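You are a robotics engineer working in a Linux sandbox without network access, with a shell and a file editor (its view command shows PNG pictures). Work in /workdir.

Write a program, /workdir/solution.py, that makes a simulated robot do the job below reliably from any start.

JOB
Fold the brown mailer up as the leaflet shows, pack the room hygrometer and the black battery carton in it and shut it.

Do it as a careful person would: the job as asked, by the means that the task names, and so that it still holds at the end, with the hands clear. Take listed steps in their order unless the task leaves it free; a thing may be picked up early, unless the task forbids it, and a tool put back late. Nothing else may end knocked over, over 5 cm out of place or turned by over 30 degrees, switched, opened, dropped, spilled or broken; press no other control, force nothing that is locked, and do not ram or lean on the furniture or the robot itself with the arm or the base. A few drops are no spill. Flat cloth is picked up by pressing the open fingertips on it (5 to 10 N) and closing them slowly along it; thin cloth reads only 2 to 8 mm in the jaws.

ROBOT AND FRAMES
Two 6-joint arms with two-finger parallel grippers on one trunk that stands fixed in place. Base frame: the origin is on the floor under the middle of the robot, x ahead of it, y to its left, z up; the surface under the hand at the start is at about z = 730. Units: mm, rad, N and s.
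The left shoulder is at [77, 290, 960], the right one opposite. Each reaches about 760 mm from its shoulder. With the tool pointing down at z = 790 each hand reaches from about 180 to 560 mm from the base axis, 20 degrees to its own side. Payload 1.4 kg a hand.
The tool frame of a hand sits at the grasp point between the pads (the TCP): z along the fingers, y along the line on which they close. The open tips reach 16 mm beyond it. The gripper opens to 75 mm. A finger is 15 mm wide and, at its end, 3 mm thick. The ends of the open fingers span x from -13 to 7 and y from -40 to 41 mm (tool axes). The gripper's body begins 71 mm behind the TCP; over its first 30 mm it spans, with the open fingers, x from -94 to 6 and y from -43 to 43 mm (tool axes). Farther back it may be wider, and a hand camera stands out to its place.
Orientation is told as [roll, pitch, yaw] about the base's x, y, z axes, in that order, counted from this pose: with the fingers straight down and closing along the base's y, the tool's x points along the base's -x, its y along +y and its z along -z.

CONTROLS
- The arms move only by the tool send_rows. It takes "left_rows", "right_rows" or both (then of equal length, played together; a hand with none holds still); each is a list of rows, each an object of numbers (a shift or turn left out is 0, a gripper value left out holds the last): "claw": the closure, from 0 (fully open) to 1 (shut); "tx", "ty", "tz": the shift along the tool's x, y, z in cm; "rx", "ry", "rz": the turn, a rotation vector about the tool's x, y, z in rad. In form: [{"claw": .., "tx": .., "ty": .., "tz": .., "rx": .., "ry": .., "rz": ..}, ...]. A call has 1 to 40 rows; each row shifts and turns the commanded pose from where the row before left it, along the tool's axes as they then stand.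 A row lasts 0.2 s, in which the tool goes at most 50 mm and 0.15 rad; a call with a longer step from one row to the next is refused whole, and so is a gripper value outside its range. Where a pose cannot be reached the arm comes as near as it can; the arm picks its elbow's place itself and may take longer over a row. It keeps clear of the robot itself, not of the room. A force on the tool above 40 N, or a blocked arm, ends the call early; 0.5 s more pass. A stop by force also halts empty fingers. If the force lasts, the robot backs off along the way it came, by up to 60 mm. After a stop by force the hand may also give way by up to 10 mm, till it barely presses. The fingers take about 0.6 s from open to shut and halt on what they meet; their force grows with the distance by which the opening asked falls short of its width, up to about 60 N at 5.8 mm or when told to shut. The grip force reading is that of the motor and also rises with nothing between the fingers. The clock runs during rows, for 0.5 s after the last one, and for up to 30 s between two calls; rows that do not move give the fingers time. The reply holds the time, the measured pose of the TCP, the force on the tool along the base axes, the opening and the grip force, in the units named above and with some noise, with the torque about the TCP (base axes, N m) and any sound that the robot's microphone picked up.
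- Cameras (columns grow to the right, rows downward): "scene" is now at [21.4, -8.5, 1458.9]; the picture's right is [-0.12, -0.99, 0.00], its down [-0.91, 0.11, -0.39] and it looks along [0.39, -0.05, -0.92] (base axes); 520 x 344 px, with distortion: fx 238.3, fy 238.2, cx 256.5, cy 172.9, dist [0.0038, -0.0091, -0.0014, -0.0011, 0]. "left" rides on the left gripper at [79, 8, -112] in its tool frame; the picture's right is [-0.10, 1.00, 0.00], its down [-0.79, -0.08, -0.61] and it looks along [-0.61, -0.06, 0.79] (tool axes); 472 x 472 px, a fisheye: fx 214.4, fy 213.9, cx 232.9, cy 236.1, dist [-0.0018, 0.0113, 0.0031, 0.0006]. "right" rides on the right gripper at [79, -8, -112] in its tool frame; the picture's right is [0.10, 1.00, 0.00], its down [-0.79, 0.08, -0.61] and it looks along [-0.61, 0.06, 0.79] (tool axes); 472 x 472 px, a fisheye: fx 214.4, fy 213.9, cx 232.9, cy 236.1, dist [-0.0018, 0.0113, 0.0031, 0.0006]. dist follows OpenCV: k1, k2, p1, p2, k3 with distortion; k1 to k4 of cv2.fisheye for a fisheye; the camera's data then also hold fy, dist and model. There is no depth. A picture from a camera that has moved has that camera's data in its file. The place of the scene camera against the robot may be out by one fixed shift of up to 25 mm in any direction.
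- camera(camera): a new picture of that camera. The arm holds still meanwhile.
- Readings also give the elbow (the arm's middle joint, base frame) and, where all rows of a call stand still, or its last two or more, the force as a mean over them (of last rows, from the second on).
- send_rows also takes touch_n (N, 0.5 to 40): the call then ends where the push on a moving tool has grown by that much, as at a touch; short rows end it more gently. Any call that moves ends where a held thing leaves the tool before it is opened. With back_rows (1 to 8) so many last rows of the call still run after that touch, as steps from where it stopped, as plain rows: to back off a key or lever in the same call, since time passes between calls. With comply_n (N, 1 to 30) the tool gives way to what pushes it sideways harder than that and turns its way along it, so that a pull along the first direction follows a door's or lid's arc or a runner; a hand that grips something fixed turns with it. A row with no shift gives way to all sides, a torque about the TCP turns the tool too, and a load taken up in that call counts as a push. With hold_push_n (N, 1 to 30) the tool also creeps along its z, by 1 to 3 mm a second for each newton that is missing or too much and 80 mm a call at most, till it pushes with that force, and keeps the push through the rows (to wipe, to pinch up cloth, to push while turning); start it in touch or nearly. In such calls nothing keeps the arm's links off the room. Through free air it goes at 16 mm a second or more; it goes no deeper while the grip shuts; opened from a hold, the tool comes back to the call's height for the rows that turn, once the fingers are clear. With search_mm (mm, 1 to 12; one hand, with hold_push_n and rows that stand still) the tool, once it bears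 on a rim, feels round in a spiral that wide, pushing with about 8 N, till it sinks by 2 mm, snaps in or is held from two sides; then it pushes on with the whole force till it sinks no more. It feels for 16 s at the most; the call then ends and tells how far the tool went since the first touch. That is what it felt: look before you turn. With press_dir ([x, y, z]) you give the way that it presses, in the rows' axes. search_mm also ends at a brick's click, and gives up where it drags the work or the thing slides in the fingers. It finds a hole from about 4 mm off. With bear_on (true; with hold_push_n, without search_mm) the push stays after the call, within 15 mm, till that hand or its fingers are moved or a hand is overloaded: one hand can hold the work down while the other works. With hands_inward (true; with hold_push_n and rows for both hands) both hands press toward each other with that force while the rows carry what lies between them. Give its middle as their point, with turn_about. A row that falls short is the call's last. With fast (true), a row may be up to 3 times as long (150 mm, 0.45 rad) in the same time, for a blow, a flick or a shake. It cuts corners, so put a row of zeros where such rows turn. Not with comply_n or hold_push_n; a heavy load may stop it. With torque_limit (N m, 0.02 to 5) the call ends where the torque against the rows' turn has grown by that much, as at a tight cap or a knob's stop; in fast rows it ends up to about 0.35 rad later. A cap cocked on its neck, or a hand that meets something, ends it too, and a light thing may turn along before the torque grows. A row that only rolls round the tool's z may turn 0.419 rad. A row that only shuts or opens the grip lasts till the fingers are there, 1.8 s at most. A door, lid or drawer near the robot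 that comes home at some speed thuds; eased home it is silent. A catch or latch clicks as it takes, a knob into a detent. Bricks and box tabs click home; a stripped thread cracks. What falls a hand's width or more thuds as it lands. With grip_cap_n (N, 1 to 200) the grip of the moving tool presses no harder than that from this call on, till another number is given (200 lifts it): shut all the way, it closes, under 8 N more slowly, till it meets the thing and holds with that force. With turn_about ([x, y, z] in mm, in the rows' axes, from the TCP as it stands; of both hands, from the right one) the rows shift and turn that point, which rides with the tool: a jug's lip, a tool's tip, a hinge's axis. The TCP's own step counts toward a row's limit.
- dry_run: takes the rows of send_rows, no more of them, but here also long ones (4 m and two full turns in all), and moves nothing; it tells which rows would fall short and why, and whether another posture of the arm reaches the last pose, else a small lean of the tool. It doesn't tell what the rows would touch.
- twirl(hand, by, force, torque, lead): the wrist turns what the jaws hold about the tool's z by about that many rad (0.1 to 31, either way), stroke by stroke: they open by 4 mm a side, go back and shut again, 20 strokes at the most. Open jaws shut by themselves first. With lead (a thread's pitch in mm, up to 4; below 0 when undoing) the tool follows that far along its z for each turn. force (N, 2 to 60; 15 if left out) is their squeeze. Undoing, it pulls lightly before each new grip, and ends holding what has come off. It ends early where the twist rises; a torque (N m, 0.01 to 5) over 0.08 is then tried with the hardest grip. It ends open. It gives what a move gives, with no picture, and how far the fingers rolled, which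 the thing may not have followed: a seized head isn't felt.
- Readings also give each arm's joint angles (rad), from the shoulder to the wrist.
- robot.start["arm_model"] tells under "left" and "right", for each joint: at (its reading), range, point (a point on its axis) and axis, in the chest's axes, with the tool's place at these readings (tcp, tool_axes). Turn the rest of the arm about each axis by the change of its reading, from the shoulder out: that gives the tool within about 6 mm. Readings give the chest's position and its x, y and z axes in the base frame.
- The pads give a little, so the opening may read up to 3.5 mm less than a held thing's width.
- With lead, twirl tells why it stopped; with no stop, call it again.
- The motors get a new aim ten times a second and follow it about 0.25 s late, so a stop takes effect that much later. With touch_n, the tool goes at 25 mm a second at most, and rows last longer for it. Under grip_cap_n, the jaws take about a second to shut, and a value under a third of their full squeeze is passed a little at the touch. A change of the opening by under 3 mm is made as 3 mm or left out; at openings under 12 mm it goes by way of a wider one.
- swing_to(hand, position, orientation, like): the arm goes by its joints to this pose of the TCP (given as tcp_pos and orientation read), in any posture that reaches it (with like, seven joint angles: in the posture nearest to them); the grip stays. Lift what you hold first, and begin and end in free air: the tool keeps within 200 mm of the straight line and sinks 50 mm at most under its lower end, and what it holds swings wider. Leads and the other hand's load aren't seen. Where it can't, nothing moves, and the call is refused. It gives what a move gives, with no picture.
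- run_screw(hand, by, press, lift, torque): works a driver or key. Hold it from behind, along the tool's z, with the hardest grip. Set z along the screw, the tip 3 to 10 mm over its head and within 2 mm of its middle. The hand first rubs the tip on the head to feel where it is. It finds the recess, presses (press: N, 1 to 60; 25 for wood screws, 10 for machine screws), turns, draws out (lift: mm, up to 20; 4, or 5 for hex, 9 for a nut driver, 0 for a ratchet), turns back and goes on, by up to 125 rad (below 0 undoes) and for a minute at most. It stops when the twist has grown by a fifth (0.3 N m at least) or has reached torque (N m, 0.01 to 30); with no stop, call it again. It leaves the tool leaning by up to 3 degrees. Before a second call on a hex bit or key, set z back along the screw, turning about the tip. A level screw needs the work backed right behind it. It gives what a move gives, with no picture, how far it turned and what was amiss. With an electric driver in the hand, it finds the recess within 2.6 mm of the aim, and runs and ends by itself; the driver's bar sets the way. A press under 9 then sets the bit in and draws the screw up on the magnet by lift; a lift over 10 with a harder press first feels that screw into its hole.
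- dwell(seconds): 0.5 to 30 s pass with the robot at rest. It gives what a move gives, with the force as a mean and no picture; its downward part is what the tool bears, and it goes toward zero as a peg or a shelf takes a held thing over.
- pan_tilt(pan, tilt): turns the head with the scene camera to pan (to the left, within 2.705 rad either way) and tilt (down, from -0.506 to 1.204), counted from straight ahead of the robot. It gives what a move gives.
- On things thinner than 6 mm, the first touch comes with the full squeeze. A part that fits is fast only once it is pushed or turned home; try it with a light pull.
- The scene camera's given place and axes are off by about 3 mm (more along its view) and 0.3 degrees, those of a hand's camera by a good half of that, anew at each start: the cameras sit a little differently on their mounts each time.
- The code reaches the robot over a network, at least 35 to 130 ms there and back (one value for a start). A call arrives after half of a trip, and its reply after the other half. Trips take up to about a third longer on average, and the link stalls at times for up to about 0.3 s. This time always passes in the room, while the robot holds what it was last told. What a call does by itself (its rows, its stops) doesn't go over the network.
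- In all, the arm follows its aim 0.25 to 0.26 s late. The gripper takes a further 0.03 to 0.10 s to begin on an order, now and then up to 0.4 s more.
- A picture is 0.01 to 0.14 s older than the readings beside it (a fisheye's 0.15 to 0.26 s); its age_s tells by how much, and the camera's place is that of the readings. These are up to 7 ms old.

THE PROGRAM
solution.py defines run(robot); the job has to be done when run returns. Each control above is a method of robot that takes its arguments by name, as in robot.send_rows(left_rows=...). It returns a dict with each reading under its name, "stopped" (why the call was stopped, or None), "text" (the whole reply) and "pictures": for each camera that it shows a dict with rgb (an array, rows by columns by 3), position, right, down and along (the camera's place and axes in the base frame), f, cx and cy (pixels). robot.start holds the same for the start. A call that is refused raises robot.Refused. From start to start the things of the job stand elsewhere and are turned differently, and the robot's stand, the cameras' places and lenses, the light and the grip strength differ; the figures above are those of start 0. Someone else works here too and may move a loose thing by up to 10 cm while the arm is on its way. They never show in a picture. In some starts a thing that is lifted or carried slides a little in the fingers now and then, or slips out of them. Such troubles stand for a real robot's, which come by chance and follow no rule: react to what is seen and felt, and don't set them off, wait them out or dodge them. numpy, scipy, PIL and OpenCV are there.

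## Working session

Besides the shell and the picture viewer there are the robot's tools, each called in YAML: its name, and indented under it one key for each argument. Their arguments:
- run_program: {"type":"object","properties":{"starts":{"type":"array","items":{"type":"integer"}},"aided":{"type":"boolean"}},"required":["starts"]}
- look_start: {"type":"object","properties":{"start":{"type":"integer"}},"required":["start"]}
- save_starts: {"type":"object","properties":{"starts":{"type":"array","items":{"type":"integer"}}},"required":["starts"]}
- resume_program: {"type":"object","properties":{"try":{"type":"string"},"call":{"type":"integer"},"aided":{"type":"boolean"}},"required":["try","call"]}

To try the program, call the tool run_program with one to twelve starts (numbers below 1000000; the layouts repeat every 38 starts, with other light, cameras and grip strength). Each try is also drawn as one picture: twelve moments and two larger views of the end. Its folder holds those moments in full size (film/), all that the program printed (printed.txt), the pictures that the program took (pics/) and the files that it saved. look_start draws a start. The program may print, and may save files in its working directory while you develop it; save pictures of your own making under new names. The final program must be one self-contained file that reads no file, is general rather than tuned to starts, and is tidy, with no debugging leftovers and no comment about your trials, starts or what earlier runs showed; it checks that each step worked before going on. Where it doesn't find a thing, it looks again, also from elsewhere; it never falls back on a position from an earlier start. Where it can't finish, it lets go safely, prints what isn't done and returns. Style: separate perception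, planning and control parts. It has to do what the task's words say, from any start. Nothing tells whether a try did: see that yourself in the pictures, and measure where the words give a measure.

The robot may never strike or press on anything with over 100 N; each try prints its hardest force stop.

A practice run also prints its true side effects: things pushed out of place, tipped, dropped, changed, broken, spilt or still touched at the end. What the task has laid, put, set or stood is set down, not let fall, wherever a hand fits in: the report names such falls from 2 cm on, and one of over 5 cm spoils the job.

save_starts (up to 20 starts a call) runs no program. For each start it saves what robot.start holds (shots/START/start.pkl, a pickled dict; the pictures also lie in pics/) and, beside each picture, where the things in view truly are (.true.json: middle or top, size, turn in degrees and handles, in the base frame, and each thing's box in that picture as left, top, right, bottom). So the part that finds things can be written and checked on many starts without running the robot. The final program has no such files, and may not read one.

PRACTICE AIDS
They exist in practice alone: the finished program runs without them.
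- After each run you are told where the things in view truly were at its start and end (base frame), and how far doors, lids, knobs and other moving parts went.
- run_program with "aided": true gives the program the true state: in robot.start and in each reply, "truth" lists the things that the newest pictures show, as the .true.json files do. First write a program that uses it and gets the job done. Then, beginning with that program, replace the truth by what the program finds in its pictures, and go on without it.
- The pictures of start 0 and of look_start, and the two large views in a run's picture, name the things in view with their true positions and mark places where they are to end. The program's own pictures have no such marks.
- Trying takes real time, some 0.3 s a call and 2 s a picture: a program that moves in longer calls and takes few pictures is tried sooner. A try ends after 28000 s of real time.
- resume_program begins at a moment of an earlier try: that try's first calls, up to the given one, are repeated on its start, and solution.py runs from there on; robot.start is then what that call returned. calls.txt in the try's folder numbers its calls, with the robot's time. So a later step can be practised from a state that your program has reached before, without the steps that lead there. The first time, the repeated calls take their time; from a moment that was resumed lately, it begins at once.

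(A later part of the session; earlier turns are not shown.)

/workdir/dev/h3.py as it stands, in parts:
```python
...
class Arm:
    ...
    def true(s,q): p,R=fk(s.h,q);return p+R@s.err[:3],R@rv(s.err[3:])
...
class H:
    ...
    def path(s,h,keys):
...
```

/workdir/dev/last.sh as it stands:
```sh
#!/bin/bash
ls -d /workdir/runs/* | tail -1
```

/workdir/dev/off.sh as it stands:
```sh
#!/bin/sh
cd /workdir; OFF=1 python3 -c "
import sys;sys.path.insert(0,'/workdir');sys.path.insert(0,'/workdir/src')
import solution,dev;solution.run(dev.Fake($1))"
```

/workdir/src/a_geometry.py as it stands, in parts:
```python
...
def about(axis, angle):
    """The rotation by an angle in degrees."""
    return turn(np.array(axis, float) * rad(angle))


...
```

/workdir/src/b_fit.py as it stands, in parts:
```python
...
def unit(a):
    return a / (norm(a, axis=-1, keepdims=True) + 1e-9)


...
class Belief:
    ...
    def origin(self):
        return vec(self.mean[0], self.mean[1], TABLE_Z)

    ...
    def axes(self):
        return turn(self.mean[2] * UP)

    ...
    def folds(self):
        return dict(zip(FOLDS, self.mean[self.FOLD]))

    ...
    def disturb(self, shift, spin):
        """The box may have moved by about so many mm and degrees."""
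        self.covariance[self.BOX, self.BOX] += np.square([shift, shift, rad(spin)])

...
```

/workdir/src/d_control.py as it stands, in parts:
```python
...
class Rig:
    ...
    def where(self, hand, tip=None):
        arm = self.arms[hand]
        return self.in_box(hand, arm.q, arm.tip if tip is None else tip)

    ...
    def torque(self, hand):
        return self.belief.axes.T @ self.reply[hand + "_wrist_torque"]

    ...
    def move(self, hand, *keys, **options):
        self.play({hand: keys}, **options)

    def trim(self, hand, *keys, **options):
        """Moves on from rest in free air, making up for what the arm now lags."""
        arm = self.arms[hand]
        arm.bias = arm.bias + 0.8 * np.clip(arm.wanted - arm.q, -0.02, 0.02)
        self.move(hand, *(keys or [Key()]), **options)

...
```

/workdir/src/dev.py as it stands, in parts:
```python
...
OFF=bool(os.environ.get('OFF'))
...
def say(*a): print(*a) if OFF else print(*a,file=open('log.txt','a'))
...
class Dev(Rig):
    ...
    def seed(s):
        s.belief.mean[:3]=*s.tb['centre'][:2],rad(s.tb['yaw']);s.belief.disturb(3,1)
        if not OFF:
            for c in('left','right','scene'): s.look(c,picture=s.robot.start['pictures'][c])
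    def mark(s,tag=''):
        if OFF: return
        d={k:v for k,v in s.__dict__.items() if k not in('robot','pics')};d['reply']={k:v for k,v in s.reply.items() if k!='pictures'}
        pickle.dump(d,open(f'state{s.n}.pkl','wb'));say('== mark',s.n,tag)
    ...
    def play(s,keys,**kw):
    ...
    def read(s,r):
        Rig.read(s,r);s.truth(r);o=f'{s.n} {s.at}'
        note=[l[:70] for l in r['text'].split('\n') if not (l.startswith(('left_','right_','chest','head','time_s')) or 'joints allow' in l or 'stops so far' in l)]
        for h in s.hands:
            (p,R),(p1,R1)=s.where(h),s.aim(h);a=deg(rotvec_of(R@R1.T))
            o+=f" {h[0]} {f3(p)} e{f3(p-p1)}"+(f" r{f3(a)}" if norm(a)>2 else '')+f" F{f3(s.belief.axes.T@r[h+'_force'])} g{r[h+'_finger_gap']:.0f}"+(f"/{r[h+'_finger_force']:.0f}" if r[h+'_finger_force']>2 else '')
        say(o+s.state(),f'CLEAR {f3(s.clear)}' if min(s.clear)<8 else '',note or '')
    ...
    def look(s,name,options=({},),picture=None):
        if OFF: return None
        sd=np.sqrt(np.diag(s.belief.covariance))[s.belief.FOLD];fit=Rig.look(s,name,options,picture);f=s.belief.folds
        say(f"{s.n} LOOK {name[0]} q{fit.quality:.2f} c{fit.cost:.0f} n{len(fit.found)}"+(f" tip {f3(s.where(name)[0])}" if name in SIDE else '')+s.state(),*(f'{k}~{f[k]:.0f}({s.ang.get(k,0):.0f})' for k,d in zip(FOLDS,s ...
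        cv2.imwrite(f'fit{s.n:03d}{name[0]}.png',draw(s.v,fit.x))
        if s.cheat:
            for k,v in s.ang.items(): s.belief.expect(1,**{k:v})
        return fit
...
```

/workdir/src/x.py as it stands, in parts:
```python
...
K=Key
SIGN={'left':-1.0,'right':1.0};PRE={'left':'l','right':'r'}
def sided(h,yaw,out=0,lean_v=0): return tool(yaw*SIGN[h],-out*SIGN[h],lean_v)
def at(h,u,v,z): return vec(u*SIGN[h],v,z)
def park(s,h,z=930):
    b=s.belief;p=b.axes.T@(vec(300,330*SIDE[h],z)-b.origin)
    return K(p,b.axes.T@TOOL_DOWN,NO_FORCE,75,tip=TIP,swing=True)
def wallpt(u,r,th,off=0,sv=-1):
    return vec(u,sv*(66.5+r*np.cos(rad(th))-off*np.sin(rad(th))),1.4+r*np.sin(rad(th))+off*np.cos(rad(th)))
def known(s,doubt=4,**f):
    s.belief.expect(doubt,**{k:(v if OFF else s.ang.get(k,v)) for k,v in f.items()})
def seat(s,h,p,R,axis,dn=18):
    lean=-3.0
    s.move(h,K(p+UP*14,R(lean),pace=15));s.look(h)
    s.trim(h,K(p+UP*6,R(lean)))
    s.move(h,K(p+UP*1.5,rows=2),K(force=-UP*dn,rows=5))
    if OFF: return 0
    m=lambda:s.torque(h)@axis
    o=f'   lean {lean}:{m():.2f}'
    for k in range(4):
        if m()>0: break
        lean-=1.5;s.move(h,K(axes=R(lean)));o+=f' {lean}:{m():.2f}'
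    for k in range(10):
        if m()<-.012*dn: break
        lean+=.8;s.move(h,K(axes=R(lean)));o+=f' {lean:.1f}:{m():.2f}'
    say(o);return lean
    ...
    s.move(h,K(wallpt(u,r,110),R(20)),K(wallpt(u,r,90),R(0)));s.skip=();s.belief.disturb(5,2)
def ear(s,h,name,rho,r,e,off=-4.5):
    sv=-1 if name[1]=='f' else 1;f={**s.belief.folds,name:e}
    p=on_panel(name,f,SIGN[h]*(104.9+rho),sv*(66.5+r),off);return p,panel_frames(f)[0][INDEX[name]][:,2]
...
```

run_program:
  starts: [24]
  aided: true

```text
start 24: the program ran to its end; ended at 60 s after 36 calls; force stops 0; side effects: pk box front is still touched; picture: runs/040_start24/film.png
truly, at the start (base frame, mm): brown mailer middle [359.0, 28.0, 731.0], turned -87.0 degrees; room hygrometer middle [452.0, 359.0, 740.0], turned 58.0 degrees; brown mailer inside top [363.0, 28.0, 733.0], turned -87.0 degrees; black battery carton middle [382.0, -278.0, 738.0], turned 76.0 degrees; brown mailer left wall top middle [348.0, 202.0, 731.0], turned to 0.0 degrees (shut 90.0, open 0.0); brown mailer left outer wall middle [351.0, 167.0, 731.0], turned to 0.0 degrees (shut 90.0, open 0.0); brown mailer left inner wall middle [346.0, 236.0, 731.0], turned to 0.0 degrees (shut 90.0, open 0.0); brown mailer left front ear middle [254.0, 156.0, 731.0], turned to -0.0 degrees (shut 90.0, open 0.0); brown mailer left back ear middle [447.0, 168.0, 731.0], turned to 0.0 degrees (shut 90.0, open 0.0); brown mailer right front ear middle [270.0, -113.0, 731.0], turned to -0.0 degrees (shut 90.0, open 0.0); brown mailer right wall top middle [369.0, -147.0, 731.0], turned to 0.0 degrees (shut 90.0, open 0.0); brown mailer right outer wall middle [367.0, -112.0, 731.0], turned to 0.0 degrees (shut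 90.0, open 0.0); brown mailer right inner wall middle [371.0, -181.0, 731.0], turned to 0.0 degrees (shut 90.0, open 0.0); brown mailer right back ear middle [463.0, -101.0, 731.0], turned to 0.0 degrees (shut 90.0, open 0.0); brown mailer front wall middle [261.0, 22.0, 731.0], turned to 0.0 degrees (shut 90.0, open 0.0); brown mailer back wall middle [457.0, 34.0, 731.0], turned to -0.0 degrees (shut 90.0, open 0.0)
truly, at the end (base frame, mm): brown mailer middle [358.0, 27.0, 732.0], turned -85.0 degrees; room hygrometer middle [452.0, 359.0, 740.0], turned 58.0 degrees; brown mailer inside top [362.0, 28.0, 733.0], turned -85.0 degrees; black battery carton middle [382.0, -278.0, 738.0], turned 76.0 degrees; brown mailer left front ear middle [249.0, 153.0, 732.0], turned to 0.0 degrees (shut 90.0, open 0.0); brown mailer front wall middle [261.0, 18.0, 731.0], turned to 0.0 degrees (shut 90.0, open 0.0); brown mailer left outer wall middle [345.0, 167.0, 732.0], turned to 0.0 degrees (shut 90.0, open 0.0); brown mailer left wall top middle [342.0, 202.0, 732.0], turned to 0.0 degrees (shut 90.0, open 0.0); brown mailer left inner wall middle [338.0, 236.0, 732.0], turned to 0.0 degrees (shut 90.0, open 0.0); brown mailer left back ear middle [442.0, 171.0, 732.0], turned to 0.0 degrees (shut 90.0, open 0.0); brown mailer right front ear middle [274.0, -116.0, 732.0], turned to 0.1 degrees (shut 90.0, open 0.0); brown mailer back wall middle [456.0, 37.0, 732.0], turned to -0.0 degrees (shut 90.0, open 0.0); brown mailer right outer wall middle [371.0, -112.0, 732.0], turned to 0.0 degrees (shut 90.0, open 0.0); brown mailer right inner wall middle [378.0, -181.0, 732.0], turned to -0.0 degrees (shut 90.0, open 0.0); brown mailer right wall top middle [375.0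, -147.0, 732.0], turned to -0.0 degrees (shut 90.0, open 0.0); blue plug middle [474.0, -450.0, 736.0], turned 0.0 degrees
truly, parts that move: brown mailer left wall top turns from 90 (shut) to 0 (open) degrees: 0 at the start, 0 to 0 on the way, 0 at the end; brown mailer left outer wall turns from 90 (shut) to 0 (open) degrees: 0 at the start, 0 to 0 on the way, 0 at the end; brown mailer left inner wall turns from 90 (shut) to 0 (open) degrees: 0 at the start, 0 to 0 on the way, 0 at the end; brown mailer left front ear turns from 90 (shut) to 0 (open) degrees: -0 at the start, -0 to -0 on the way, 0 at the end; brown mailer left back ear turns from 90 (shut) to 0 (open) degrees: 0 at the start, 0 to 0 on the way, 0 at the end; brown mailer right front ear turns from 90 (shut) to 0 (open) degrees: -0 at the start, -0 to 0.1 on the way, 0.1 at the end; brown mailer right wall top turns from 90 (shut) to 0 (open) degrees: 0 at the start, 0 to 0 on the way, -0 at the end; brown mailer right outer wall turns from 90 (shut) to 0 (open) degrees: 0 at the start, 0 to 0.1 on the way, 0 at the end
```

```bash
cd /workdir; cat $(sh dev/last.sh)/log.txt
```

```text
0 LOOK l q0.53 c3 n154 tip -167,-1,194 box0,0,1,y-0 
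0 LOOK r q0.61 c2 n158 tip 161,-60,221 box1,0,1,y-0 
0 LOOK s q0.65 c1 n173 box1,0,1,y-0 
1 run:6 l -303,-42,201 e1,-1,1 F0,3,1 g75 box1,0,1,y-0   
2 pinch:32 r 136,74,47 e0,-1,-0 F2,-4,-0 g75 box1,0,1,y-0   
3 LOOK r q0.62 c2 n98 tip 139,73,47 box1,0,1,y-0 
4 pinch:32 r 137,74,27 e0,-1,-1 F0,1,1 g60 box1,0,1,y-0   
5 seat:15 r 137,75,18 e0,0,1 F2,-5,1 g60 box1,0,1,y-0   
6 LOOK r q0.59 c2 n94 tip 135,77,17 box1,1,1,y-0 
7 seat:16 r 137,73,8 e0,-2,-1 F0,1,1 g60 box1,1,1,y-0   
8 seat:17 r 137,71,-5 e0,-4,-9 F0,-3,19 g60 box1,1,1,y-0   
9 seat:26 r 137,71,-4 e0,-4,-8 F-2,3,14 g60 box1,1,2,y-0   
   lean -3.0:0.35 -2.2:-0.25
10 pinch:34 r 137,68,-4 e0,-7,-8 F-2,3,13 g51/12 box1,1,2,y1   
11 pinch:37 r 139,53,-6 e2,-26,-13 r-4,-1,0 F-1,-1,11 g0/29 box3,4,2,y1   
12 pinch:39 r 139,52,-11 e2,-25,-21 r-5,0,1 F-3,0,11 g0/29 box3,4,2,y1   
13 pinch:42 r 140,57,-4 e3,-22,-11 r-4,-1,0 F1,-5,6 g0/30 box4,6,2,y2   
14 pinch:43 r 136,68,40 e-1,-4,-1 F-1,1,-2 g60 box4,6,2,y2   
15 LOOK r q0.59 c2 n107 tip 134,61,39 box1,3,2,y1  B~-0(-0)
16 run:7 r 351,-89,202 e0,-2,1 F0,2,1 g73 box1,3,2,y1   
== mark 16 B
17 pinch:32 l -86,-66,44 e-1,-4,-3 F0,0,2 g75 box1,3,2,y1   
18 LOOK l q0.52 c1 n86 tip -90,-71,46 box1,2,2,y1 
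19 pinch:32 l -84,-64,25 e1,-3,-3 F-2,-2,1 g75 box1,2,2,y1   
20 seat:15 l -89,-65,14 e-4,-3,-3 F-1,1,0 g75 box1,2,2,y1   
21 LOOK l q0.42 c1 n71 tip -90,-65,14 box1,2,2,y1 
22 seat:16 l -81,-58,10 e4,4,1 F-3,-1,1 g75 box1,2,2,y1   
23 seat:17 l -83,-60,4 e2,1,0 F2,4,22 g74 box1,2,2,y1   
24 seat:26 l -81,-59,3 e4,3,-1 F-1,2,19 g74 box1,2,2,y1   
25 seat:26 l -81,-58,3 e4,3,-1 F0,1,18 g74 box1,2,2,y1   
26 seat:26 l -81,-58,3 e4,3,-1 F-2,-3,17 g75 box1,2,2,y1   
   lean -3.0:0.65 -2.2:0.47 -1.4:-0.09 -0.6:-0.80
27 pinch:34 l -81,-57,3 e4,4,-2 F-1,-2,17 g73/16 box1,2,2,y1   
28 pinch:37 l -81,-58,3 e4,5,-1 F-1,-3,17 g72/13 box1,2,1,y1 F=14  
29 pinch:39 l -80,-53,1 e5,10,-3 F0,-2,17 g55 box1,3,2,y1 F=0  
30 pinch:39 l -78,-47,-4 e7,16,-8 r3,-1,-1 F-1,0,13 g32 box1,1,2,y1   
31 pinch:42 l -80,-56,-2 e5,6,-6 F2,2,2 g1 box-2,-7,2,y2   
32 pinch:43 l -79,-50,42 e6,5,4 F0,-1,-2 g75 box-2,-4,2,y1   
33 LOOK l q0.37 c5 n75 tip -78,-39,42 box-1,3,2,y-0  F~1(0)
34 front_wal:51 l -84,-98,31 e1,1,1 F2,1,-1 g75 box-1,3,2,y-0   
35 front_wal:51 l -93,-104,4 e-8,-4,1 F-1,-5,20 g74 box-1,3,2,y-0   
EXC Refused('1.000268013502369 is not a number from 0 to 1') ['run:8', 'front_wall:55', 'move:157', 'play:78', 'play:135', 'send:86', 'send:147', 'call:68', '_answer:54']
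```

```bash
cd /workdir; cat dev/steps.py | head -70; for r in 033 034 035; do echo == $r; grep -v LOOK runs/${r}_*/log.txt | head -30 | cut -c1-150; done
```

```text
from h2 import *
up=V(0,0,1)
def slide(s,c,yaw=-90):
    """drag the blank with a fingertip on each side"""
    s.setbox();pts={'left':V(-125,0,3),'right':V(125,0,3)}
    base=s.Rb.T@Rz(D(-90))
    Rs={h:base@tool(-50*SIDE[h],(12*SIDE[h],0)) for h in SIDE}
    s.do('over',**{h:K(pts[h]+up*70,Rs[h],(0,0,0),0,TIP,joint=True) for h in SIDE})
    s.do('press',**{h:[K(pts[h]+up*6),K(pts[h],n=2),K(F=-up*5,n=2)] for h in SIDE})
    p0={h:s.tip(h)[0] for h in SIDE}
    T=s.Rb.T@Rz(D(yaw));t=s.Rb.T@(V(*c,730)-s.c);w=logR(T)
    n=int(max(np.linalg.norm(t)/15,abs(w[2])/.08,2))
    s.do('drag',**{h:[K(rv(w*k/n)@pts[h]+t*k/n,n=1) for k in range(1,n+1)] for h in SIDE})
    err={h:T@p0[h]+t-s.tip(h)[0] for h in SIDE}
    s.do('trim',**{h:K(s.tip(h,des=True)[0]+err[h]*V(1,1,0),n=2) for h in SIDE})
    s.do('up',**{h:[K(F=(0,0,0)),K(s.tip(h)[0]+up*60)] for h in SIDE})
    if OFF: s.tb['centre']=[*c,731];s.tb['yaw']=yaw
    s.setbox()
def pinch(s,h,p,out,R0,th0,angs,tag,cap=10,dn=20,lean=7,x=7,back=20):
    """p: inner fingertip; out: direction of the flap; R0: tool with its y along out"""
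    out=V(*out,0);axis=np.cross(out,up);sg=-np.sign(R0[:,1]@out);pt=(x,39*sg,16);p=V(*p,3);hh=63*np.sin(D(th0))
    R=lambda a:rv(axis*D(a-lean))@R0
    s.go(h,K(p+up*(20+hh),R(0),(0,0,0),75,pt,joint=True),tag=tag)
    s.go(h,K(p+up*14,step=15),K(p+up*4,n=2),K(p,F=-up*dn,n=5))
    for k in range(12):
        if OFF: lean=3;break
        m=(s.Rb.T@s.r[h+'_wrist_torque'])@axis;say('   lean',lean,'m %.2f'%m)
        if m<-.012*dn: break
        lean-=1;s.go(h,K(R=R(0)))
    s.go(h,K(gap=0,n=4),grip_cap_n=cap)
    g=s.gap(h,68*np.cos(D(th0)));pt=(x,sg*(g/2+1.5),16)
    p=s.tip(h,pt,True)[0]
    for a in angs: s.go(h,K(p,R(a),pt=pt),tag=f'lift{a}',hold=0)
    s.go(h,K(gap=min(75,g+25),n=2),K(F=(0,0,0)),K(p+out*5+up*(15+63*np.sin(D(th0+angs[-1]-back))),R(0),gap=75),tag='off')
def hold(s,h,p,R,F=18,tag='hold'):
    p=V(*p,3)
    s.go(h,K(p+up*80,R,(0,0,0),0,TIP,joint=True),K(p+up*8),K(p,n=2),K(F=-up*F,n=4),tag=tag)
def unhold(s,h,z=90):
    s.go(h,K(F=(0,0,0),n=2),K(s.tip(h,des=True)[0]+up*z),tag='unhold')
def backwall(s):
    h='left';hold(s,'right',(65,0),tool(30,(-30,15)))
    R=tool(-90,(55,0))
    s.go(h,K((-200,212,60),R,(0,0,0),0,(-5,0,16),joint=True),K((-175,212,12)),K((-135,212,8),step=10),tag='under')
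    def at(a,u,r=145,off=8): a=D(a);return V(u,66.5+r*np.cos(a)+off*np.sin(a),r*np.sin(a)-off*np.cos(a)+3)
    for aa in ((10,20),(30,40,50),(60,70,80),(90,100,110),(118,)):
        s.go(h,*[K(at(a,np.interp(a,[10,50],[-128,-85]))) for a in aa],tag=f'a{aa[-1]}')
    s.go(h,*[K(at(a,-85)) for a in (105,95,85)],K(at(80,-200)),tag='off')
    unhold(s,'right')

def frontwall(s,h='left',u=-55,sl=15,top=48):
    out=V(0,-1,0);axis=np.cross(out,up);R0=tool(-90*SIDE[h],(sl*SIDE[h],0));sg=-np.sign(R0[:,1]@out);x=7
    R=lambda a:rv(axis*D(a))@R0
    p=V(u,-57,3);pt=(x,39*sg,16);dn=18;lean=7
    s.go(h,K(p+up*25,R(lean),(0,0,0),75,pt,joint=True),tag='front')
    s.go(h,K(p+up*14,step=15),K(p+up*4,n=2),K(p,F=-up*dn,n=5))
    for k in range(14):
        if OFF: lean=1;break
        m=(s.Rb.T@s.r[h+'_wrist_torque'])@axis
        if m<-.012*dn: break
        lean-=1;s.go(h,K(R=R(lean)))
    for st in range(2):
        s.go(h,K(gap=0,n=4),grip_cap_n=10)
        g=s.gap(h,66);pt=(x,sg*(g/2+1.5),16);p1=s.tip(h,pt,True)[0]
        for a in (15,30,top): s.go(h,K(p1,R(a),pt=pt),tag=f'lift{a}',hold=0)
        s.go(h,K(F=-up*3,n=2),K(p,gap=75,pt=(x,39*sg,16),n=3),tag='open')
        s.go(h,K(R=R(lean+4)),tag='back')
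        s.go(h,K(F=-up*dn))
        s.mark()
    return lean
== 033
18 pinch2:65 l -36,-60,2 e-1,2,-1 F-1,0,24 g68 box0,-2,2,y0   
19 pinch2:67 l -35,-57,-5 e0,7,-8 F-2,-1,8 g41 box1,-0,2,y0 F=13  
20 pinch2:68 l -31,-62,11 e4,0,-0 F0,-1,-2 g75 box1,-0,2,y0   
21 pinch2:69 l -34,-62,10 e1,0,-0 F2,1,-2 g75 box1,-0,2,y0   
== mark 22 
23 pinch2:64 l -36,-61,2 e-1,0,-1 F1,-1,22 g75 box1,-1,2,y0   
24 pinch2:65 l -36,-59,2 e-1,2,-1 F1,1,21 g68 box-0,-2,2,y0   
25 pinch2:67 l -33,-58,-6 e2,7,-9 F-2,-2,9 g39 box1,2,2,y0   
26 pinch2:68 l -29,-61,12 e6,1,2 F-1,1,-2 g75 box0,3,2,y0   
27 pinch2:69 l -34,-61,12 e1,0,1 F4,0,-2 g75 box0,3,2,y0   
== mark 28 
29 law:42 l -36,-107,32 e-1,1,1 F2,1,-1 g51 box0,-0,2,y0   
31 law:42 l -37,-108,7 e-2,-1,4 F-2,0,12 g48 box1,-0,2,y0   
32 law:43 l -37,-109,5 e-2,-6,3 F-1,-1,12 g40 box1,-0,2,y0   
33 law:43 l -36,-110,5 e-1,-10,-1 r-2,0,0 F2,-2,4 g37 box1,-0,2,y0   
34 law:43 l -34,-94,11 e1,-7,-2 F0,-1,1 g23 box3,18,2,y0 F=17  
35 law:43 l -32,-87,16 e3,-6,-0 F1,-2,2 g17 box4,27,1,y1 F=21  
36 law:43 l -31,-80,19 e4,-5,1 F0,-2,3 g13 box4,36,1,y1 F=24  
37 law:43 l -31,-76,20 e4,-4,2 F-1,-2,3 g11 box4,40,2,y0   
38 law:44 l -31,-75,23 e4,-4,4 F0,-4,6 g10 box4,40,1,y0 F=26  
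== mark 38 
39 go:46 l -33,-68,12 e2,-2,-7 F-1,-1,1 g0 box4,65,2,y0 F=12  ['stopped in row 5 (left hand): the held thing left the tool; the commanded pose is now 
EXC Trouble('stopped in row 5 (left hand): the held thing left the tool; the commanded pose is now the measured one') ['run:8', 'law:50', 'go:46', 'mo
== 034
18 pinch2:65 l -36,-60,2 e-1,2,-1 F-1,0,24 g68/13 box0,-2,2,y0   
19 pinch2:68 l -36,-61,3 e-1,4,-0 r2,1,-1 F-2,-2,18 g68/10 box0,-2,1,y0 F=20  
20 pinch2:70 l -35,-63,2 e0,2,-1 F-1,-3,18 g58/24 box1,1,1,y0 F=27  
    T -0.77
21 pinch2:70 l -35,-63,2 e0,2,-1 F-2,-2,18 g58/24 box1,1,1,y0 F=36  
    T -0.75
22 pinch2:70 l -35,-62,2 e0,3,-1 F0,-2,18 g58/22 box1,1,1,y0 F=45  
    T -0.62
23 pinch2:70 l -36,-63,4 e-1,2,1 F0,0,18 g52/25 box1,1,1,y0 F=56  
    T -0.58
24 pinch2:74 l -29,-61,11 e6,0,1 F0,-1,-2 g75 box2,3,2,y0 F=24  
25 pinch2:75 l -34,-61,12 e1,1,1 F3,1,-2 g75 box2,3,2,y0   
== mark 26 
27 law:42 l -35,-104,35 e0,-1,1 F1,0,-2 g45 box1,-1,2,y0   
29 law:42 l -39,-105,6 e-4,-2,-1 F0,1,10 g45 box1,1,2,y0 F=23  
30 law:43 l -39,-105,4 e-4,-6,-2 F1,-2,10 g36 box1,-2,2,y0 F=19  
31 law:43 l -38,-102,10 e-3,-7,0 F-1,-1,3 g29/8 box1,1,2,y0 F=24  ['stopped in row 3 (left hand): the held thing left the tool; the commanded pose is 
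EXC Trouble('stopped in row 3 (left hand): the held thing left the tool; the commanded pose is now the measured one') ['run:8', 'law:43', 'move:147', 
== 035
27 law:38 l -36,-101,2 e-1,-1,-1 F-1,-1,11 g75 box1,-1,2,y0   
28 law:42 l -36,-95,1 e-1,1,-2 F-3,-2,9 g59/4 box0,-2,2,y0 F=25  
29 law:42 l -35,-96,4 e0,3,-4 F1,1,2 g48/5 box1,-1,1,y0 F=34  
30 law:42 l -34,-95,8 e1,6,-6 F2,2,-0 g37/4 box2,-1,2,y0 F=45  ['stopped in row 2 (left hand): the held thing left the tool; the comman']
31 law:42 l -34,-95,8 e1,6,-6 F0,2,-0 g36/4 box2,-1,2,y0   
32 law:42 l -34,-92,13 e1,7,-10 r2,0,0 F0,0,-0 g26/6 box2,-5,2,y0 F=56  ['stopped in row 2 (left hand): the held thing left the tool; the comman']
33 law:42 l -33,-91,13 e2,8,-10 r2,0,0 F1,1,-2 g26/6 box2,-5,2,y0   
34 law:42 l -34,-87,17 e1,-1,-12 F0,-2,-1 g17/5 box2,-8,2,y0 F=68  ['stopped in row 2 (left hand): the held thing left the tool; the comman']
35 law:42 l -34,-87,17 e1,-1,-11 F0,-2,-0 g17/5 box2,-8,2,y0   
36 law:42 l -35,-77,19 e0,-1,-11 F-1,-1,1 g9/4 box1,-3,2,y0,t1 B=1 F=77  ['stopped in row 2 (left hand): the held thing left the tool; the comman']
37 law:42 l -35,-77,20 e0,-1,-10 F-2,-3,2 g9/4 box2,-4,3,y0,t1   
38 law:42 l -35,-68,18 e0,-2,-12 F0,0,1 g4/4 box1,0,2,y0 B=0 F=85  ['stopped in row 2 (left hand): the held thing left the tool; the comman']
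39 law:42 l -36,-68,19 e-1,-1,-12 F-2,-2,2 g4/3 box1,0,2,y0,t1 B=1  ['stopped in row 1 (left hand): the held thing left the tool; the comman']
40 law:42 l -35,-67,18 e0,-1,-12 F-2,-1,2 g4/6 box1,0,2,y0,t1   
41 law:43 l -35,-67,18 e0,-1,-12 F-1,-1,2 g4/6 box1,0,2,y0,t1   
== mark 41 
42 go:45 l -33,-50,16 e2,7,-13 r3,0,-0 F-2,-3,4 g4/6 box3,14,1,y1 B=0 F=104  
   F 103.5 M -0.37 -0.21
42 go:45 l -33,-49,16 e2,7,-13 r2,0,0 F-1,-1,4 g3/5 box3,14,1,y1   
44 go:45 l -33,-49,16 e2,7,-13 r2,0,-0 F-2,-2,4 g3/6 box3,14,1,y1   
   F 104.1 M -0.37 -0.22
45 go:45 l -36,-68,16 e-1,-1,-14 F2,1,-1 g2/52 box0,-2,2,y0 F=90  
   F 89.9 M 0.02 -0.02
46 law:53 l -32,-65,33 e3,1,2 F-1,1,-1 g60 box-1,5,2,y0 F=61  
46 law:53 l -31,-65,34 e4,2,3 F0,1,-2 g60 box-1,5,2,y0   
48 law:55 l -29,-62,37 e6,5,7 r2,-1,0 F1,1,18 g2/53 box1,9,2,y0 F=87  
49 go:45 l -30,-48,36 e5,9,7 r2,-1,0 F-2,0,15 g2/53 box1,9,1,y0 F=107  
   F 107.3 M -0.5 -0.15
50 go:45 l -30,-37,29 e5,11,6 r3,-1,1 F0,3,14 g2/54 box1,9,1,y0 F=127  
   F 127.4 M -0.42 0.01
```

```bash
cd /workdir; python3 - <<'E'
import json,glob
for k in range(38):
    T={}
    for f in glob.glob(f'shots/{k}/pics/*.true.json'):
        for t in json.load(open(f))['things']: T[t['name']]=t
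    g=lambda n:'%4.0f,%4.0f'%tuple(T[n]['centre'][:2]) if n in T else '   -     '
    print(k,g('brown mailer'),'%4.0f'%T['brown mailer']['yaw'],'H',g('room hygrometer'),'C',g('black battery carton'),end=' | ' if k%2==0 else '\n')
E
```

```text
0  339, -16 -112 H  310, 317 C  350,-377 | 1  306, -10  -52 H  357, 378 C  303,-278
2  386, -88 -110 H  356, 325 C  393,-377 | 3  384, 139  -97 H  361, 440 C  409,-230
4  387,  26 -123 H  334, 314 C  332,-293 | 5  383, 107  -93 H  391, 439 C  382,-193
6  414,  13  -60 H  458, 406 C  421,-272 | 7  352,  66 -104 H  322, 367 C  330,-233
8  367,  66 -108 H  346, 400 C  346,-344 | 9  417,  10  -63 H  437, 317 C  505,-390
10  380, 104  -97 H  322, 440 C  334,-258 | 11  341,  68  -78 H  403, 375 C  416,-227
12  281, -85  -64 H  260, 321 C  302,-367 | 13  353,   7  -78 H  344, 325 C  358,-284
14  406, 105 -116 H  423, 446 C  456,-260 | 15  338,  69 -101 H  265, 370 C  359,-254
16  425,  52  161 H  396, 329 C  415,-328 | 17  390, -73  -78 H  378, 293 C  416,-388
18  357, 118 -110 H  358, 457 C  449,-223 | 19  435, -72 -106 H  457, 234 C  439,-444
20  414, -91  -73 H  514, 261 C  493,-397 | 21  281, -18 -118 H  272, 274 C  278,-413
22  399, 198  -60 H  385, 477 C  356,-237 | 23  355,  -6 -119 H  314, 364 C  340,-296
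24  359,  28  -87 H  452, 359 C  382,-278 | 25  310,  91 -112 H  346, 425 C  397,-221
26  314,   4  -67 H  316, 338 C  366,-301 | 27  376,   4 -113 H  303, 449 C  409,-296
28  311,  97  -64 H  346, 437 C  358,-261 | 29  273, 132  -64 H  280, 402 C  270,-261
30  407, -16  -51 H  432, 295 C  509,-361 | 31  296,  30 -127 H  257, 360 C  348,-300
32  403, -67 -103 H  456, 305 C  478,-382 | 33  316,  45  -85 H  335, 432 C  345,-243
34  369,-147  -55 H  363, 228 C  391,-428 | 35  422, -53 -117 H  514, 362 C  462,-300
36  454,  24 -136 H  491, 297 C  458,-345 | 37  362, 122  -57 H  358, 413 C  365,-259
```

```bash
cd /workdir; python3 - <<'E'
s=open('src/x.py').read()
a=s.index('def seat(');b=s.index('def ear(')
new='''def drag(s,goal,yaw):
    b=s.belief;spin=(yaw-deg(b.mean[2])+180)%360-180;shift=b.axes.T@(vec(*goal,TABLE_Z)-b.origin);base=b.axes.T@about(UP,-90)
    mid=base@vec(0,np.clip(370-(b.origin[0]+goal[0])/2,-30,40),0)
    P={h:mid+about(UP,-spin/2)@base@at(h,112,0,2.8) for h in SIDE}
    s.play({h:[K(P[h]+UP*50,base@sided(h,60,14,8),NO_FORCE,75,TIP,swing=True)] for h in SIDE})
    for h in SIDE: s.look(h)
    s.play({h:[K(P[h]+UP*8,gap=0),K(P[h],rows=2),K(force=-UP*6)] for h in SIDE})
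    n=int(max(2,norm(shift)/15,abs(spin)/5));path=lambda h,t:about(UP,spin*t)@P[h]+shift*t
    s.play({h:[K(path(h,k/n),force=3.6*unit(path(h,k/n)-path(h,(k-1)/n))-UP*6,rows=1) for k in range(1,n+1)] for h in SIDE},rest=2)
    s.play({h:[K(s.where(h)[0]*vec(1,1,0)+UP*2.8,force=-UP*3,rows=2),K(s.where(h)[0]*vec(1,1,0)+UP*60,force=NO_FORCE),K(gap=75,rows=2)] for h in SIDE})
    b.mean[:3]=*goal,b.mean[2]+rad(spin);b.disturb(8,3)
    for h in SIDE: s.look(h)
def pinch(s,h,u,top=45,dn=22,cap=17):
    out=-Y;axis=np.cross(out,UP);R0=sided(h,90);sg=-np.sign(R0[:,1]@out);R=lambda a:about(axis,a)@R0
    F=s.belief.folds['F'];gap=63*np.cos(rad(F))+5;edge=vec(u,-66.5-63*np.cos(rad(F)),0);lean=-4
    s.move(h,K(edge+out*14+UP*30,R(lean),NO_FORCE,75,vec(0,-sg*37.5,16),swing=True));s.look(h)
    s.trim(h,K(edge+out*8+UP*12,gap=gap,tip=vec(0,-sg*gap/2,16)))
    s.move(h,K(edge+out*8,rows=2),K(force=-UP*6,rows=2),K(edge-out*5,force=-UP*6-out*5,rows=4),K(force=-UP*dn-out*5),K(force=-UP*dn,rows=1))
    m=lambda:0 if OFF else s.torque(h)@axis
    o=f'   lean {lean}:{m():.2f}'
    for k in range(12):
        if m()<.1: break
        lean+=.6;s.move(h,K(axes=R(lean)));o+=f' {lean:.1f}:{m():.2f}'
    say(o)
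    s.move(h,K(gap=0,rows=1),rest=1,grip_cap_n=7)
    pg=vec(0,sg*(gap if OFF else s.gap(h))/2,16);p1=s.aim(h,pg)[0]
    s.move(h,K(p1,R(lean+3),tip=pg,rows=2),rest=0)
    s.move(h,K(p1,R(lean+10),rows=3),grip_cap_n=cap,rest=0)
    for a in (20,30,top): s.move(h,K(p1,R(lean+a)),rest=0)
    s.move(h,K(p1,R(top*.4),force=-UP*8))
    s.move(h,K(force=-UP*2,rows=1),K(p1,gap=75,tip=vec(0,sg*37.5,16),rows=2),K(p1+UP*35,R(5),force=NO_FORCE),grip_cap_n=200)
    known(s,F=.55*top-5);s.belief.disturb(6,2);s.look(h)
def front_wall(s,h='left',uu=50,top=45):
    u=uu*SIGN[h];out=-Y;axis=np.cross(out,UP);R0=sided(h,90,22);R=lambda a:about(axis,a)@R0
    F=s.belief.folds['F'];d=63*np.sin(rad(F))-2;g0=63*np.cos(rad(F))+3;s.skip=('F',PRE[h]+'fe')
    s.move(h,K(vec(u,-99.5,30),R(0),tip=vec(6,0,16),gap=75));s.trim(h,K(vec(u,-99.5,8)),K(vec(u,-99.5,2.8)),K(force=-UP*10))
    def st(g,**k):
        ch=np.hypot(max(g,d),d);th=deg(np.arccos(g/ch));w=g+2.8*np.sin(rad(th))
        return K(wallpt(u,(63-ch)*.65,th,1.4)+out*w/2,R(0),gap=w if g else 0,**k)
    s.move(h,*[st(g,rows=2) for g in (g0-3,45,35,d,d*.6,d*.3,0)]);s.move(h,K(force=-UP*15),rest=3);known(s,F=90)
    r=s.where(h)[0][2]-1.4
    s.move(h,K(wallpt(u,r,110),R(20),force=-UP*10),K(wallpt(u,r,92+top),R(top+2)),rest=2)
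    s.move(h,K(wallpt(u,r,110),R(20)),K(wallpt(u,r,90),R(0)));s.skip=();s.belief.disturb(5,2)
'''
open('src/x.py','w').write(s[:a]+new+s[b:])
E
cat > solution.py <<'E'
import sys; sys.path.insert(0,'/workdir/src')
from x import *
@guard
def run(robot):
    s=Dev(robot);s.seed();s.cheat=True
    drag(s,(395,s.belief.origin[1]),-90)
    s.move('right',park(s,'right'));s.mark('dragged')
    pinch(s,'left',-50);s.mark('pinched')
E
sh dev/off.sh "(359,28),-87"; sh dev/off.sh "(355,-6),-119"; python3 -c "
import numpy as np;print(np.load('/workdir/dev/coll.npy').round())"
```

```text
   lean -4:0.00
EXC Trouble('the left hand cannot reach [-50. -57.   5.]') ['run:8', 'pinch:41', 'move:157', 'play:78', 'play:120', 'plan:108', 'reach:98']
   lean -4:0.00
EXC Trouble('the left hand cannot reach [-50. -57.   5.]') ['run:8', 'pinch:41', 'move:157', 'play:78', 'play:120', 'plan:108', 'reach:98']
[  21.  -10.   22.    9.  -22.   17.  -24.    5.  -43.  -34.  -22.    8.
  -97.   14.  -23.   11.  -10.    3.  -49.    5. -102.  -47.  -80.   12.
  -82.   13.  -68.    6. -101.   37.  -85.    8.  -55.  -57.  -89.    8.
  -54.   -1.  -98.    1.  -43.   36.  -90.    2.   -4.  -57.  -74.   11.
    3.    1.  -77.   -1.   13.   50.  -52.    7.   77.  -11. -104.    4.
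   64.    6. -119.    6.  109.   37. -104.    2.  107.    3. -132.   15.
   11.  -17. -121.    1.   58.   -5. -147.    7.  -34.  -14. -129.    3.
  -58.   -4. -151.   11.  -58.  -50. -170.   12.  -43.    2. -201.   36.
 -120.   28. -192.   18.  -60.   63. -163.   18.   45.   30.   36.  144.
  859.  781.]
```

```bash
cd /workdir; python3 - <<'E'
s=open('src/x.py').read()
s=s.replace("def pinch(s,h,u,top=45,dn=22,cap=17):\n    out=-Y;axis=np.cross(out,UP);R0=sided(h,90);","def pinch(s,h,u,top=42,dn=22,cap=17):\n    out=-Y;axis=np.cross(out,UP);R0=sided(h,90,15);")
s=s.replace("vec(0,-sg*37.5,16)","vec(6,-sg*37.5,16)").replace("vec(0,-sg*gap/2,16)","vec(6,-sg*gap/2,16)").replace("pg=vec(0,sg","pg=vec(6,sg").replace("vec(0,sg*37.5,16)","vec(6,sg*37.5,16)")
open('src/x.py','w').write(s)
E
sed -i 's/(395,/(385,/' solution.py; sh dev/off.sh "(359,28),-87"; sh dev/off.sh "(355,-6),-119"; sh dev/off.sh "(390,-73),-78";  sh dev/off.sh "(380,104),-97"
```

```text
   lean -4:0.00
   lean -4:0.00
   lean -4:0.00
   lean -4:0.00
```

run_program:
  starts: [24,23,17]
  aided: true

```text
start 24: the program ran to its end; ended at 40 s after 24 calls; force stops 0; side effects: none; picture: runs/041_start24/film.png
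truly, at the start (base frame, mm): brown mailer middle [359.0, 28.0, 731.0], turned -87.0 degrees; room hygrometer middle [452.0, 359.0, 740.0], turned 58.0 degrees; brown mailer inside top [363.0, 28.0, 733.0], turned -87.0 degrees; black battery carton middle [382.0, -278.0, 738.0], turned 76.0 degrees; brown mailer left wall top middle [348.0, 202.0, 731.0], turned to 0.0 degrees (shut 90.0, open 0.0); brown mailer left outer wall middle [351.0, 167.0, 731.0], turned to 0.0 degrees (shut 90.0, open 0.0); brown mailer left inner wall middle [346.0, 236.0, 731.0], turned to 0.0 degrees (shut 90.0, open 0.0); brown mailer left front ear middle [254.0, 156.0, 731.0], turned to -0.0 degrees (shut 90.0, open 0.0); brown mailer left back ear middle [447.0, 168.0, 731.0], turned to 0.0 degrees (shut 90.0, open 0.0); brown mailer right front ear middle [270.0, -113.0, 731.0], turned to -0.0 degrees (shut 90.0, open 0.0); brown mailer right wall top middle [369.0, -147.0, 731.0], turned to 0.0 degrees (shut 90.0, open 0.0); brown mailer right outer wall middle [367.0, -112.0, 731.0], turned to 0.0 degrees (shut 90.0, open 0.0); brown mailer right inner wall middle [371.0, -181.0, 731.0], turned to 0.0 degrees (shut 90.0, open 0.0); brown mailer right back ear middle [463.0, -101.0, 731.0], turned to 0.0 degrees (shut 90.0, open 0.0); brown mailer front wall middle [261.0, 22.0, 731.0], turned to 0.0 degrees (shut 90.0, open 0.0); brown mailer back wall middle [457.0, 34.0, 731.0], turned to -0.0 degrees (shut 90.0, open 0.0)
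truly, at the end (base frame, mm): brown mailer middle [380.0, 28.0, 732.0], turned -89.0 degrees; room hygrometer middle [452.0, 359.0, 740.0], turned 58.0 degrees; brown mailer inside top [384.0, 28.0, 733.0], turned -89.0 degrees; black battery carton middle [382.0, -278.0, 738.0], turned 76.0 degrees; brown mailer front wall middle [284.0, 25.0, 740.0], turned to 15.6 degrees (shut 90.0, open 0.0); brown mailer left front ear middle [281.0, 160.0, 740.0], turned to 0.0 degrees (shut 90.0, open 0.0); brown mailer left outer wall middle [377.0, 168.0, 732.0], turned to 0.0 degrees (shut 90.0, open 0.0); brown mailer left wall top middle [376.0, 202.0, 732.0], turned to 0.1 degrees (shut 90.0, open 0.0); brown mailer right front ear middle [288.0, -109.0, 740.0], turned to 0.0 degrees (shut 90.0, open 0.0); brown mailer left inner wall middle [375.0, 237.0, 732.0], turned to 0.0 degrees (shut 90.0, open 0.0); brown mailer back wall middle [478.0, 30.0, 732.0], turned to -0.0 degrees (shut 90.0, open 0.0); brown mailer right outer wall middle [384.0, -112.0, 732.0], turned to 0.0 degrees (shut 90.0, open 0.0); brown mailer left back ear middle [474.0, 165.0, 732.0], turned to 0.0 degrees (shut 90.0, open 0.0); brown mailer right wall top middle [384.0, -147.0, 732.0], turned to 0.0 degrees (shut 90.0, open 0.0); brown mailer right back ear middle [480.0, -105.0, 732.0], turned to 0.0 degrees (shut 90.0, open 0.0); brown mailer right inner wall middle [385.0, -181.0, 732.0], turned to 0.0 degrees (shut 90.0, open 0.0)
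truly, parts that move: brown mailer left wall top turns from 90 (shut) to 0 (open) degrees: 0 at the start, 0 to 0.1 on the way, 0.1 at the end; brown mailer left outer wall turns from 90 (shut) to 0 (open) degrees: 0 at the start, 0 to 0 on the way, 0 at the end; brown mailer left inner wall turns from 90 (shut) to 0 (open) degrees: 0 at the start, 0 to 0 on the way, 0 at the end; brown mailer left front ear turns from 90 (shut) to 0 (open) degrees: -0 at the start, -0 to -0 on the way, 0 at the end; brown mailer left back ear turns from 90 (shut) to 0 (open) degrees: 0 at the start, 0 to 0 on the way, 0 at the end; brown mailer right front ear turns from 90 (shut) to 0 (open) degrees: -0 at the start, -0 to -0 on the way, 0 at the end; brown mailer right wall top turns from 90 (shut) to 0 (open) degrees: 0 at the start, 0 to 0 on the way, 0 at the end; brown mailer right outer wall turns from 90 (shut) to 0 (open) degrees: 0 at the start, 0 to 0 on the way, 0 at the end

start 23: the program ran to its end; ended at 42 s after 25 calls; force stops 0; side effects: none; picture: runs/041_start23/film.png
truly, at the start (base frame, mm): brown mailer middle [355.0, -6.0, 731.0], turned -119.0 degrees; room hygrometer middle [314.0, 364.0, 740.0], turned 46.0 degrees; brown mailer inside top [358.0, -8.0, 733.0], turned -119.0 degrees; black battery carton middle [340.0, -296.0, 738.0], turned 10.0 degrees; brown mailer left front ear middle [334.0, 159.0, 731.0], turned to -0.0 degrees (shut 90.0, open 0.0); brown mailer left wall top middle [438.0, 148.0, 731.0], turned to 0.0 degrees (shut 90.0, open 0.0); brown mailer left outer wall middle [422.0, 117.0, 731.0], turned to 0.0 degrees (shut 90.0, open 0.0); brown mailer left inner wall middle [455.0, 178.0, 731.0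], turned to 0.0 degrees (shut 90.0, open 0.0); brown mailer right outer wall middle [287.0, -128.0, 731.0], turned to 0.0 degrees (shut 90.0, open 0.0); brown mailer right wall top middle [271.0, -159.0, 731.0], turned to 0.0 degrees (shut 90.0, open 0.0); brown mailer right inner wall middle [254.0, -189.0, 731.0], turned to 0.0 degrees (shut 90.0, open 0.0); brown mailer front wall middle [269.0, 41.0, 731.0], turned to 0.0 degrees (shut 90.0, open 0.0); brown mailer right back ear middle [375.0, -170.0, 731.0], turned to 0.0 degrees (shut 90.0, open 0.0); brown mailer right front ear middle [205.0, -78.0, 731.0], turned to -0.0 degrees (shut 90.0, open 0.0); brown mailer left back ear middle [504.0, 66.0, 731.0], turned to 0.0 degrees (shut 90.0, open 0.0); brown mailer back wall middle [441.0, -53.0, 731.0], turned to -0.0 degrees (shut 90.0, open 0.0)
truly, at the end (base frame, mm): brown mailer middle [374.0, -7.0, 732.0], turned -104.0 degrees; room hygrometer middle [314.0, 364.0, 740.0], turned 46.0 degrees; brown mailer inside top [378.0, -8.0, 733.0], turned -104.0 degrees; black battery carton middle [340.0, -296.0, 738.0], turned 10.0 degrees; brown mailer front wall middle [280.0, 17.0, 738.0], turned to 12.5 degrees (shut 90.0, open 0.0); brown mailer left front ear middle [313.0, 147.0, 738.0], turned to 0.0 degrees (shut 90.0, open 0.0); brown mailer left outer wall middle [408.0, 129.0, 732.0], turned to 0.0 degrees (shut 90.0, open 0.0); brown mailer left wall top middle [416.0, 163.0, 732.0], turned to 0.0 degrees (shut 90.0, open 0.0); brown mailer right front ear middle [248.0, -114.0, 738.0], turned to 0.0 degrees (shut 90.0, open 0.0); brown mailer left inner wall middle [424.0, 196.0, 732.0], turned to 0.0 degrees (shut 90.0, open 0.0); brown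 mailer back wall middle [469.0, -30.0, 732.0], turned to -0.1 degrees (shut 90.0, open 0.0); brown mailer right outer wall middle [340.0, -142.0, 732.0], turned to 0.0 degrees (shut 90.0, open 0.0); brown mailer left back ear middle [500.0, 101.0, 732.0], turned to 0.0 degrees (shut 90.0, open 0.0); brown mailer right wall top middle [332.0, -176.0, 732.0], turned to 0.0 degrees (shut 90.0, open 0.0); brown mailer right inner wall middle [323.0, -210.0, 732.0], turned to -0.0 degrees (shut 90.0, open 0.0); brown mailer right back ear middle [435.0, -161.0, 732.0], turned to 0.0 degrees (shut 90.0, open 0.0)
truly, parts that move: brown mailer left front ear turns from 90 (shut) to 0 (open) degrees: -0 at the start, -0 to -0 on the way, 0 at the end; brown mailer left wall top turns from 90 (shut) to 0 (open) degrees: 0 at the start, 0 to 0 on the way, 0 at the end; brown mailer left outer wall turns from 90 (shut) to 0 (open) degrees: 0 at the start, 0 to 0 on the way, 0 at the end; brown mailer left inner wall turns from 90 (shut) to 0 (open) degrees: 0 at the start, 0 to 0 on the way, 0 at the end; brown mailer right outer wall turns from 90 (shut) to 0 (open) degrees: 0 at the start, 0 to 0 on the way, 0 at the end; brown mailer right wall top turns from 90 (shut) to 0 (open) degrees: 0 at the start, 0 to 0 on the way, 0 at the end; brown mailer right inner wall turns from 90 (shut) to 0 (open) degrees: 0 at the start, 0 to 0 on the way, -0 at the end; brown mailer front wall turns from 90 (shut) to 0 (open) degrees: 0 at the start, 0 to 42.6 on the way, 12.5 at the end

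start 17: the program ran to its end; ended at 37 s after 23 calls; force stops 0; side effects: none; picture: runs/041_start17/film.png
truly, at the start (base frame, mm): brown mailer middle [390.0, -73.0, 731.0], turned -78.0 degrees; room hygrometer middle [378.0, 293.0, 740.0], turned -157.0 degrees; brown mailer inside top [394.0, -72.0, 733.0], turned -78.0 degrees; black battery carton middle [416.0, -388.0, 738.0], turned 34.0 degrees; brown mailer right front ear middle [323.0, -225.0, 731.0], turned to -0.0 degrees (shut 90.0, open 0.0); brown mailer left wall top middle [355.0, 98.0, 731.0], turned to 0.0 degrees (shut 90.0, open 0.0); brown mailer left outer wall middle [362.0, 64.0, 731.0], turned to 0.0 degrees (shut 90.0, open 0.0); brown mailer left inner wall middle [348.0, 132.0, 731.0], turned to 0.0 degrees (shut 90.0, open 0.0); brown mailer left front ear middle [268.0, 39.0, 731.0], turned to -0.0 degrees (shut 90.0, open 0.0); brown mailer right outer wall middle [419.0, -210.0, 731.0], turned to 0.0 degrees (shut 90.0, open 0.0); brown mailer right wall top middle [426.0, -244.0, 731.0], turned to 0.0 degrees (shut 90.0, open 0.0); brown mailer front wall middle [295.0, -93.0, 731.0], turned to 0.0 degrees (shut 90.0, open 0.0); brown mailer right inner wall middle [433.0, -278.0, 731.0], turned to 0.0 degrees (shut 90.0, open 0.0); brown mailer left back ear middle [458.0, 79.0, 731.0], turned to 0.0 degrees (shut 90.0, open 0.0); brown mailer right back ear middle [513.0, -185.0, 731.0], turned to 0.0 degrees (shut 90.0, open 0.0); brown mailer back wall middle [486.0, -53.0, 731.0], turned to -0.0 degrees (shut 90.0, open 0.0)
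truly, at the end (base frame, mm): brown mailer middle [414.0, -74.0, 732.0], turned -84.0 degrees; room hygrometer middle [378.0, 293.0, 740.0], turned -157.0 degrees; brown mailer inside top [418.0, -74.0, 733.0], turned -84.0 degrees; black battery carton middle [416.0, -388.0, 738.0], turned 34.0 degrees; brown mailer front wall middle [318.0, -84.0, 738.0], turned to 12.2 degrees (shut 90.0, open 0.0); brown mailer left front ear middle [305.0, 50.0, 738.0], turned to 0.0 degrees (shut 90.0, open 0.0); brown mailer left outer wall middle [400.0, 65.0, 732.0], turned to 0.1 degrees (shut 90.0, open 0.0); brown mailer left wall top middle [397.0, 100.0, 732.0], turned to 0.0 degrees (shut 90.0, open 0.0); brown mailer right front ear middle [332.0, -218.0, 738.0], turned to 0.0 degrees (shut 90.0, open 0.0); brown mailer left inner wall middle [393.0, 134.0, 732.0], turned to 0.0 degrees (shut 90.0, open 0.0); brown mailer back wall middle [512.0, -64.0, 732.0], turned to -0.1 degrees (shut 90.0, open 0.0); brown mailer right outer wall middle [428.0, -213.0, 732.0], turned to 0.0 degrees (shut 90.0, open 0.0); brown mailer left back ear middle [497.0, 70.0, 732.0], turned to 0.0 degrees (shut 90.0, open 0.0); brown mailer right wall top middle [432.0, -248.0, 732.0], turned to 0.0 degrees (shut 90.0, open 0.0); brown mailer right inner wall middle [435.0, -282.0, 732.0], turned to 0.0 degrees (shut 90.0, open 0.0); brown mailer right back ear middle [524.0, -199.0, 732.0], turned to 0.0 degrees (shut 90.0, open 0.0)
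truly, parts that move: brown mailer right front ear turns from 90 (shut) to 0 (open) degrees: -0 at the start, -0 to -0 on the way, 0 at the end; brown mailer left wall top turns from 90 (shut) to 0 (open) degrees: 0 at the start, 0 to 0 on the way, 0 at the end; brown mailer left outer wall turns from 90 (shut) to 0 (open) degrees: 0 at the start, 0 to 0.1 on the way, 0.1 at the end; brown mailer left inner wall turns from 90 (shut) to 0 (open) degrees: 0 at the start, 0 to 0 on the way, 0 at the end; brown mailer left front ear turns from 90 (shut) to 0 (open) degrees: -0 at the start, -0 to -0 on the way, 0 at the end; brown mailer right outer wall turns from 90 (shut) to 0 (open) degrees: 0 at the start, 0 to 0 on the way, 0 at the end; brown mailer right wall top turns from 90 (shut) to 0 (open) degrees: 0 at the start, 0 to 0 on the way, 0 at the end; brown mailer front wall turns from 90 (shut) to 0 (open) degrees: 0 at the start, 0 to 41.5 on the way, 12.2 at the end
```

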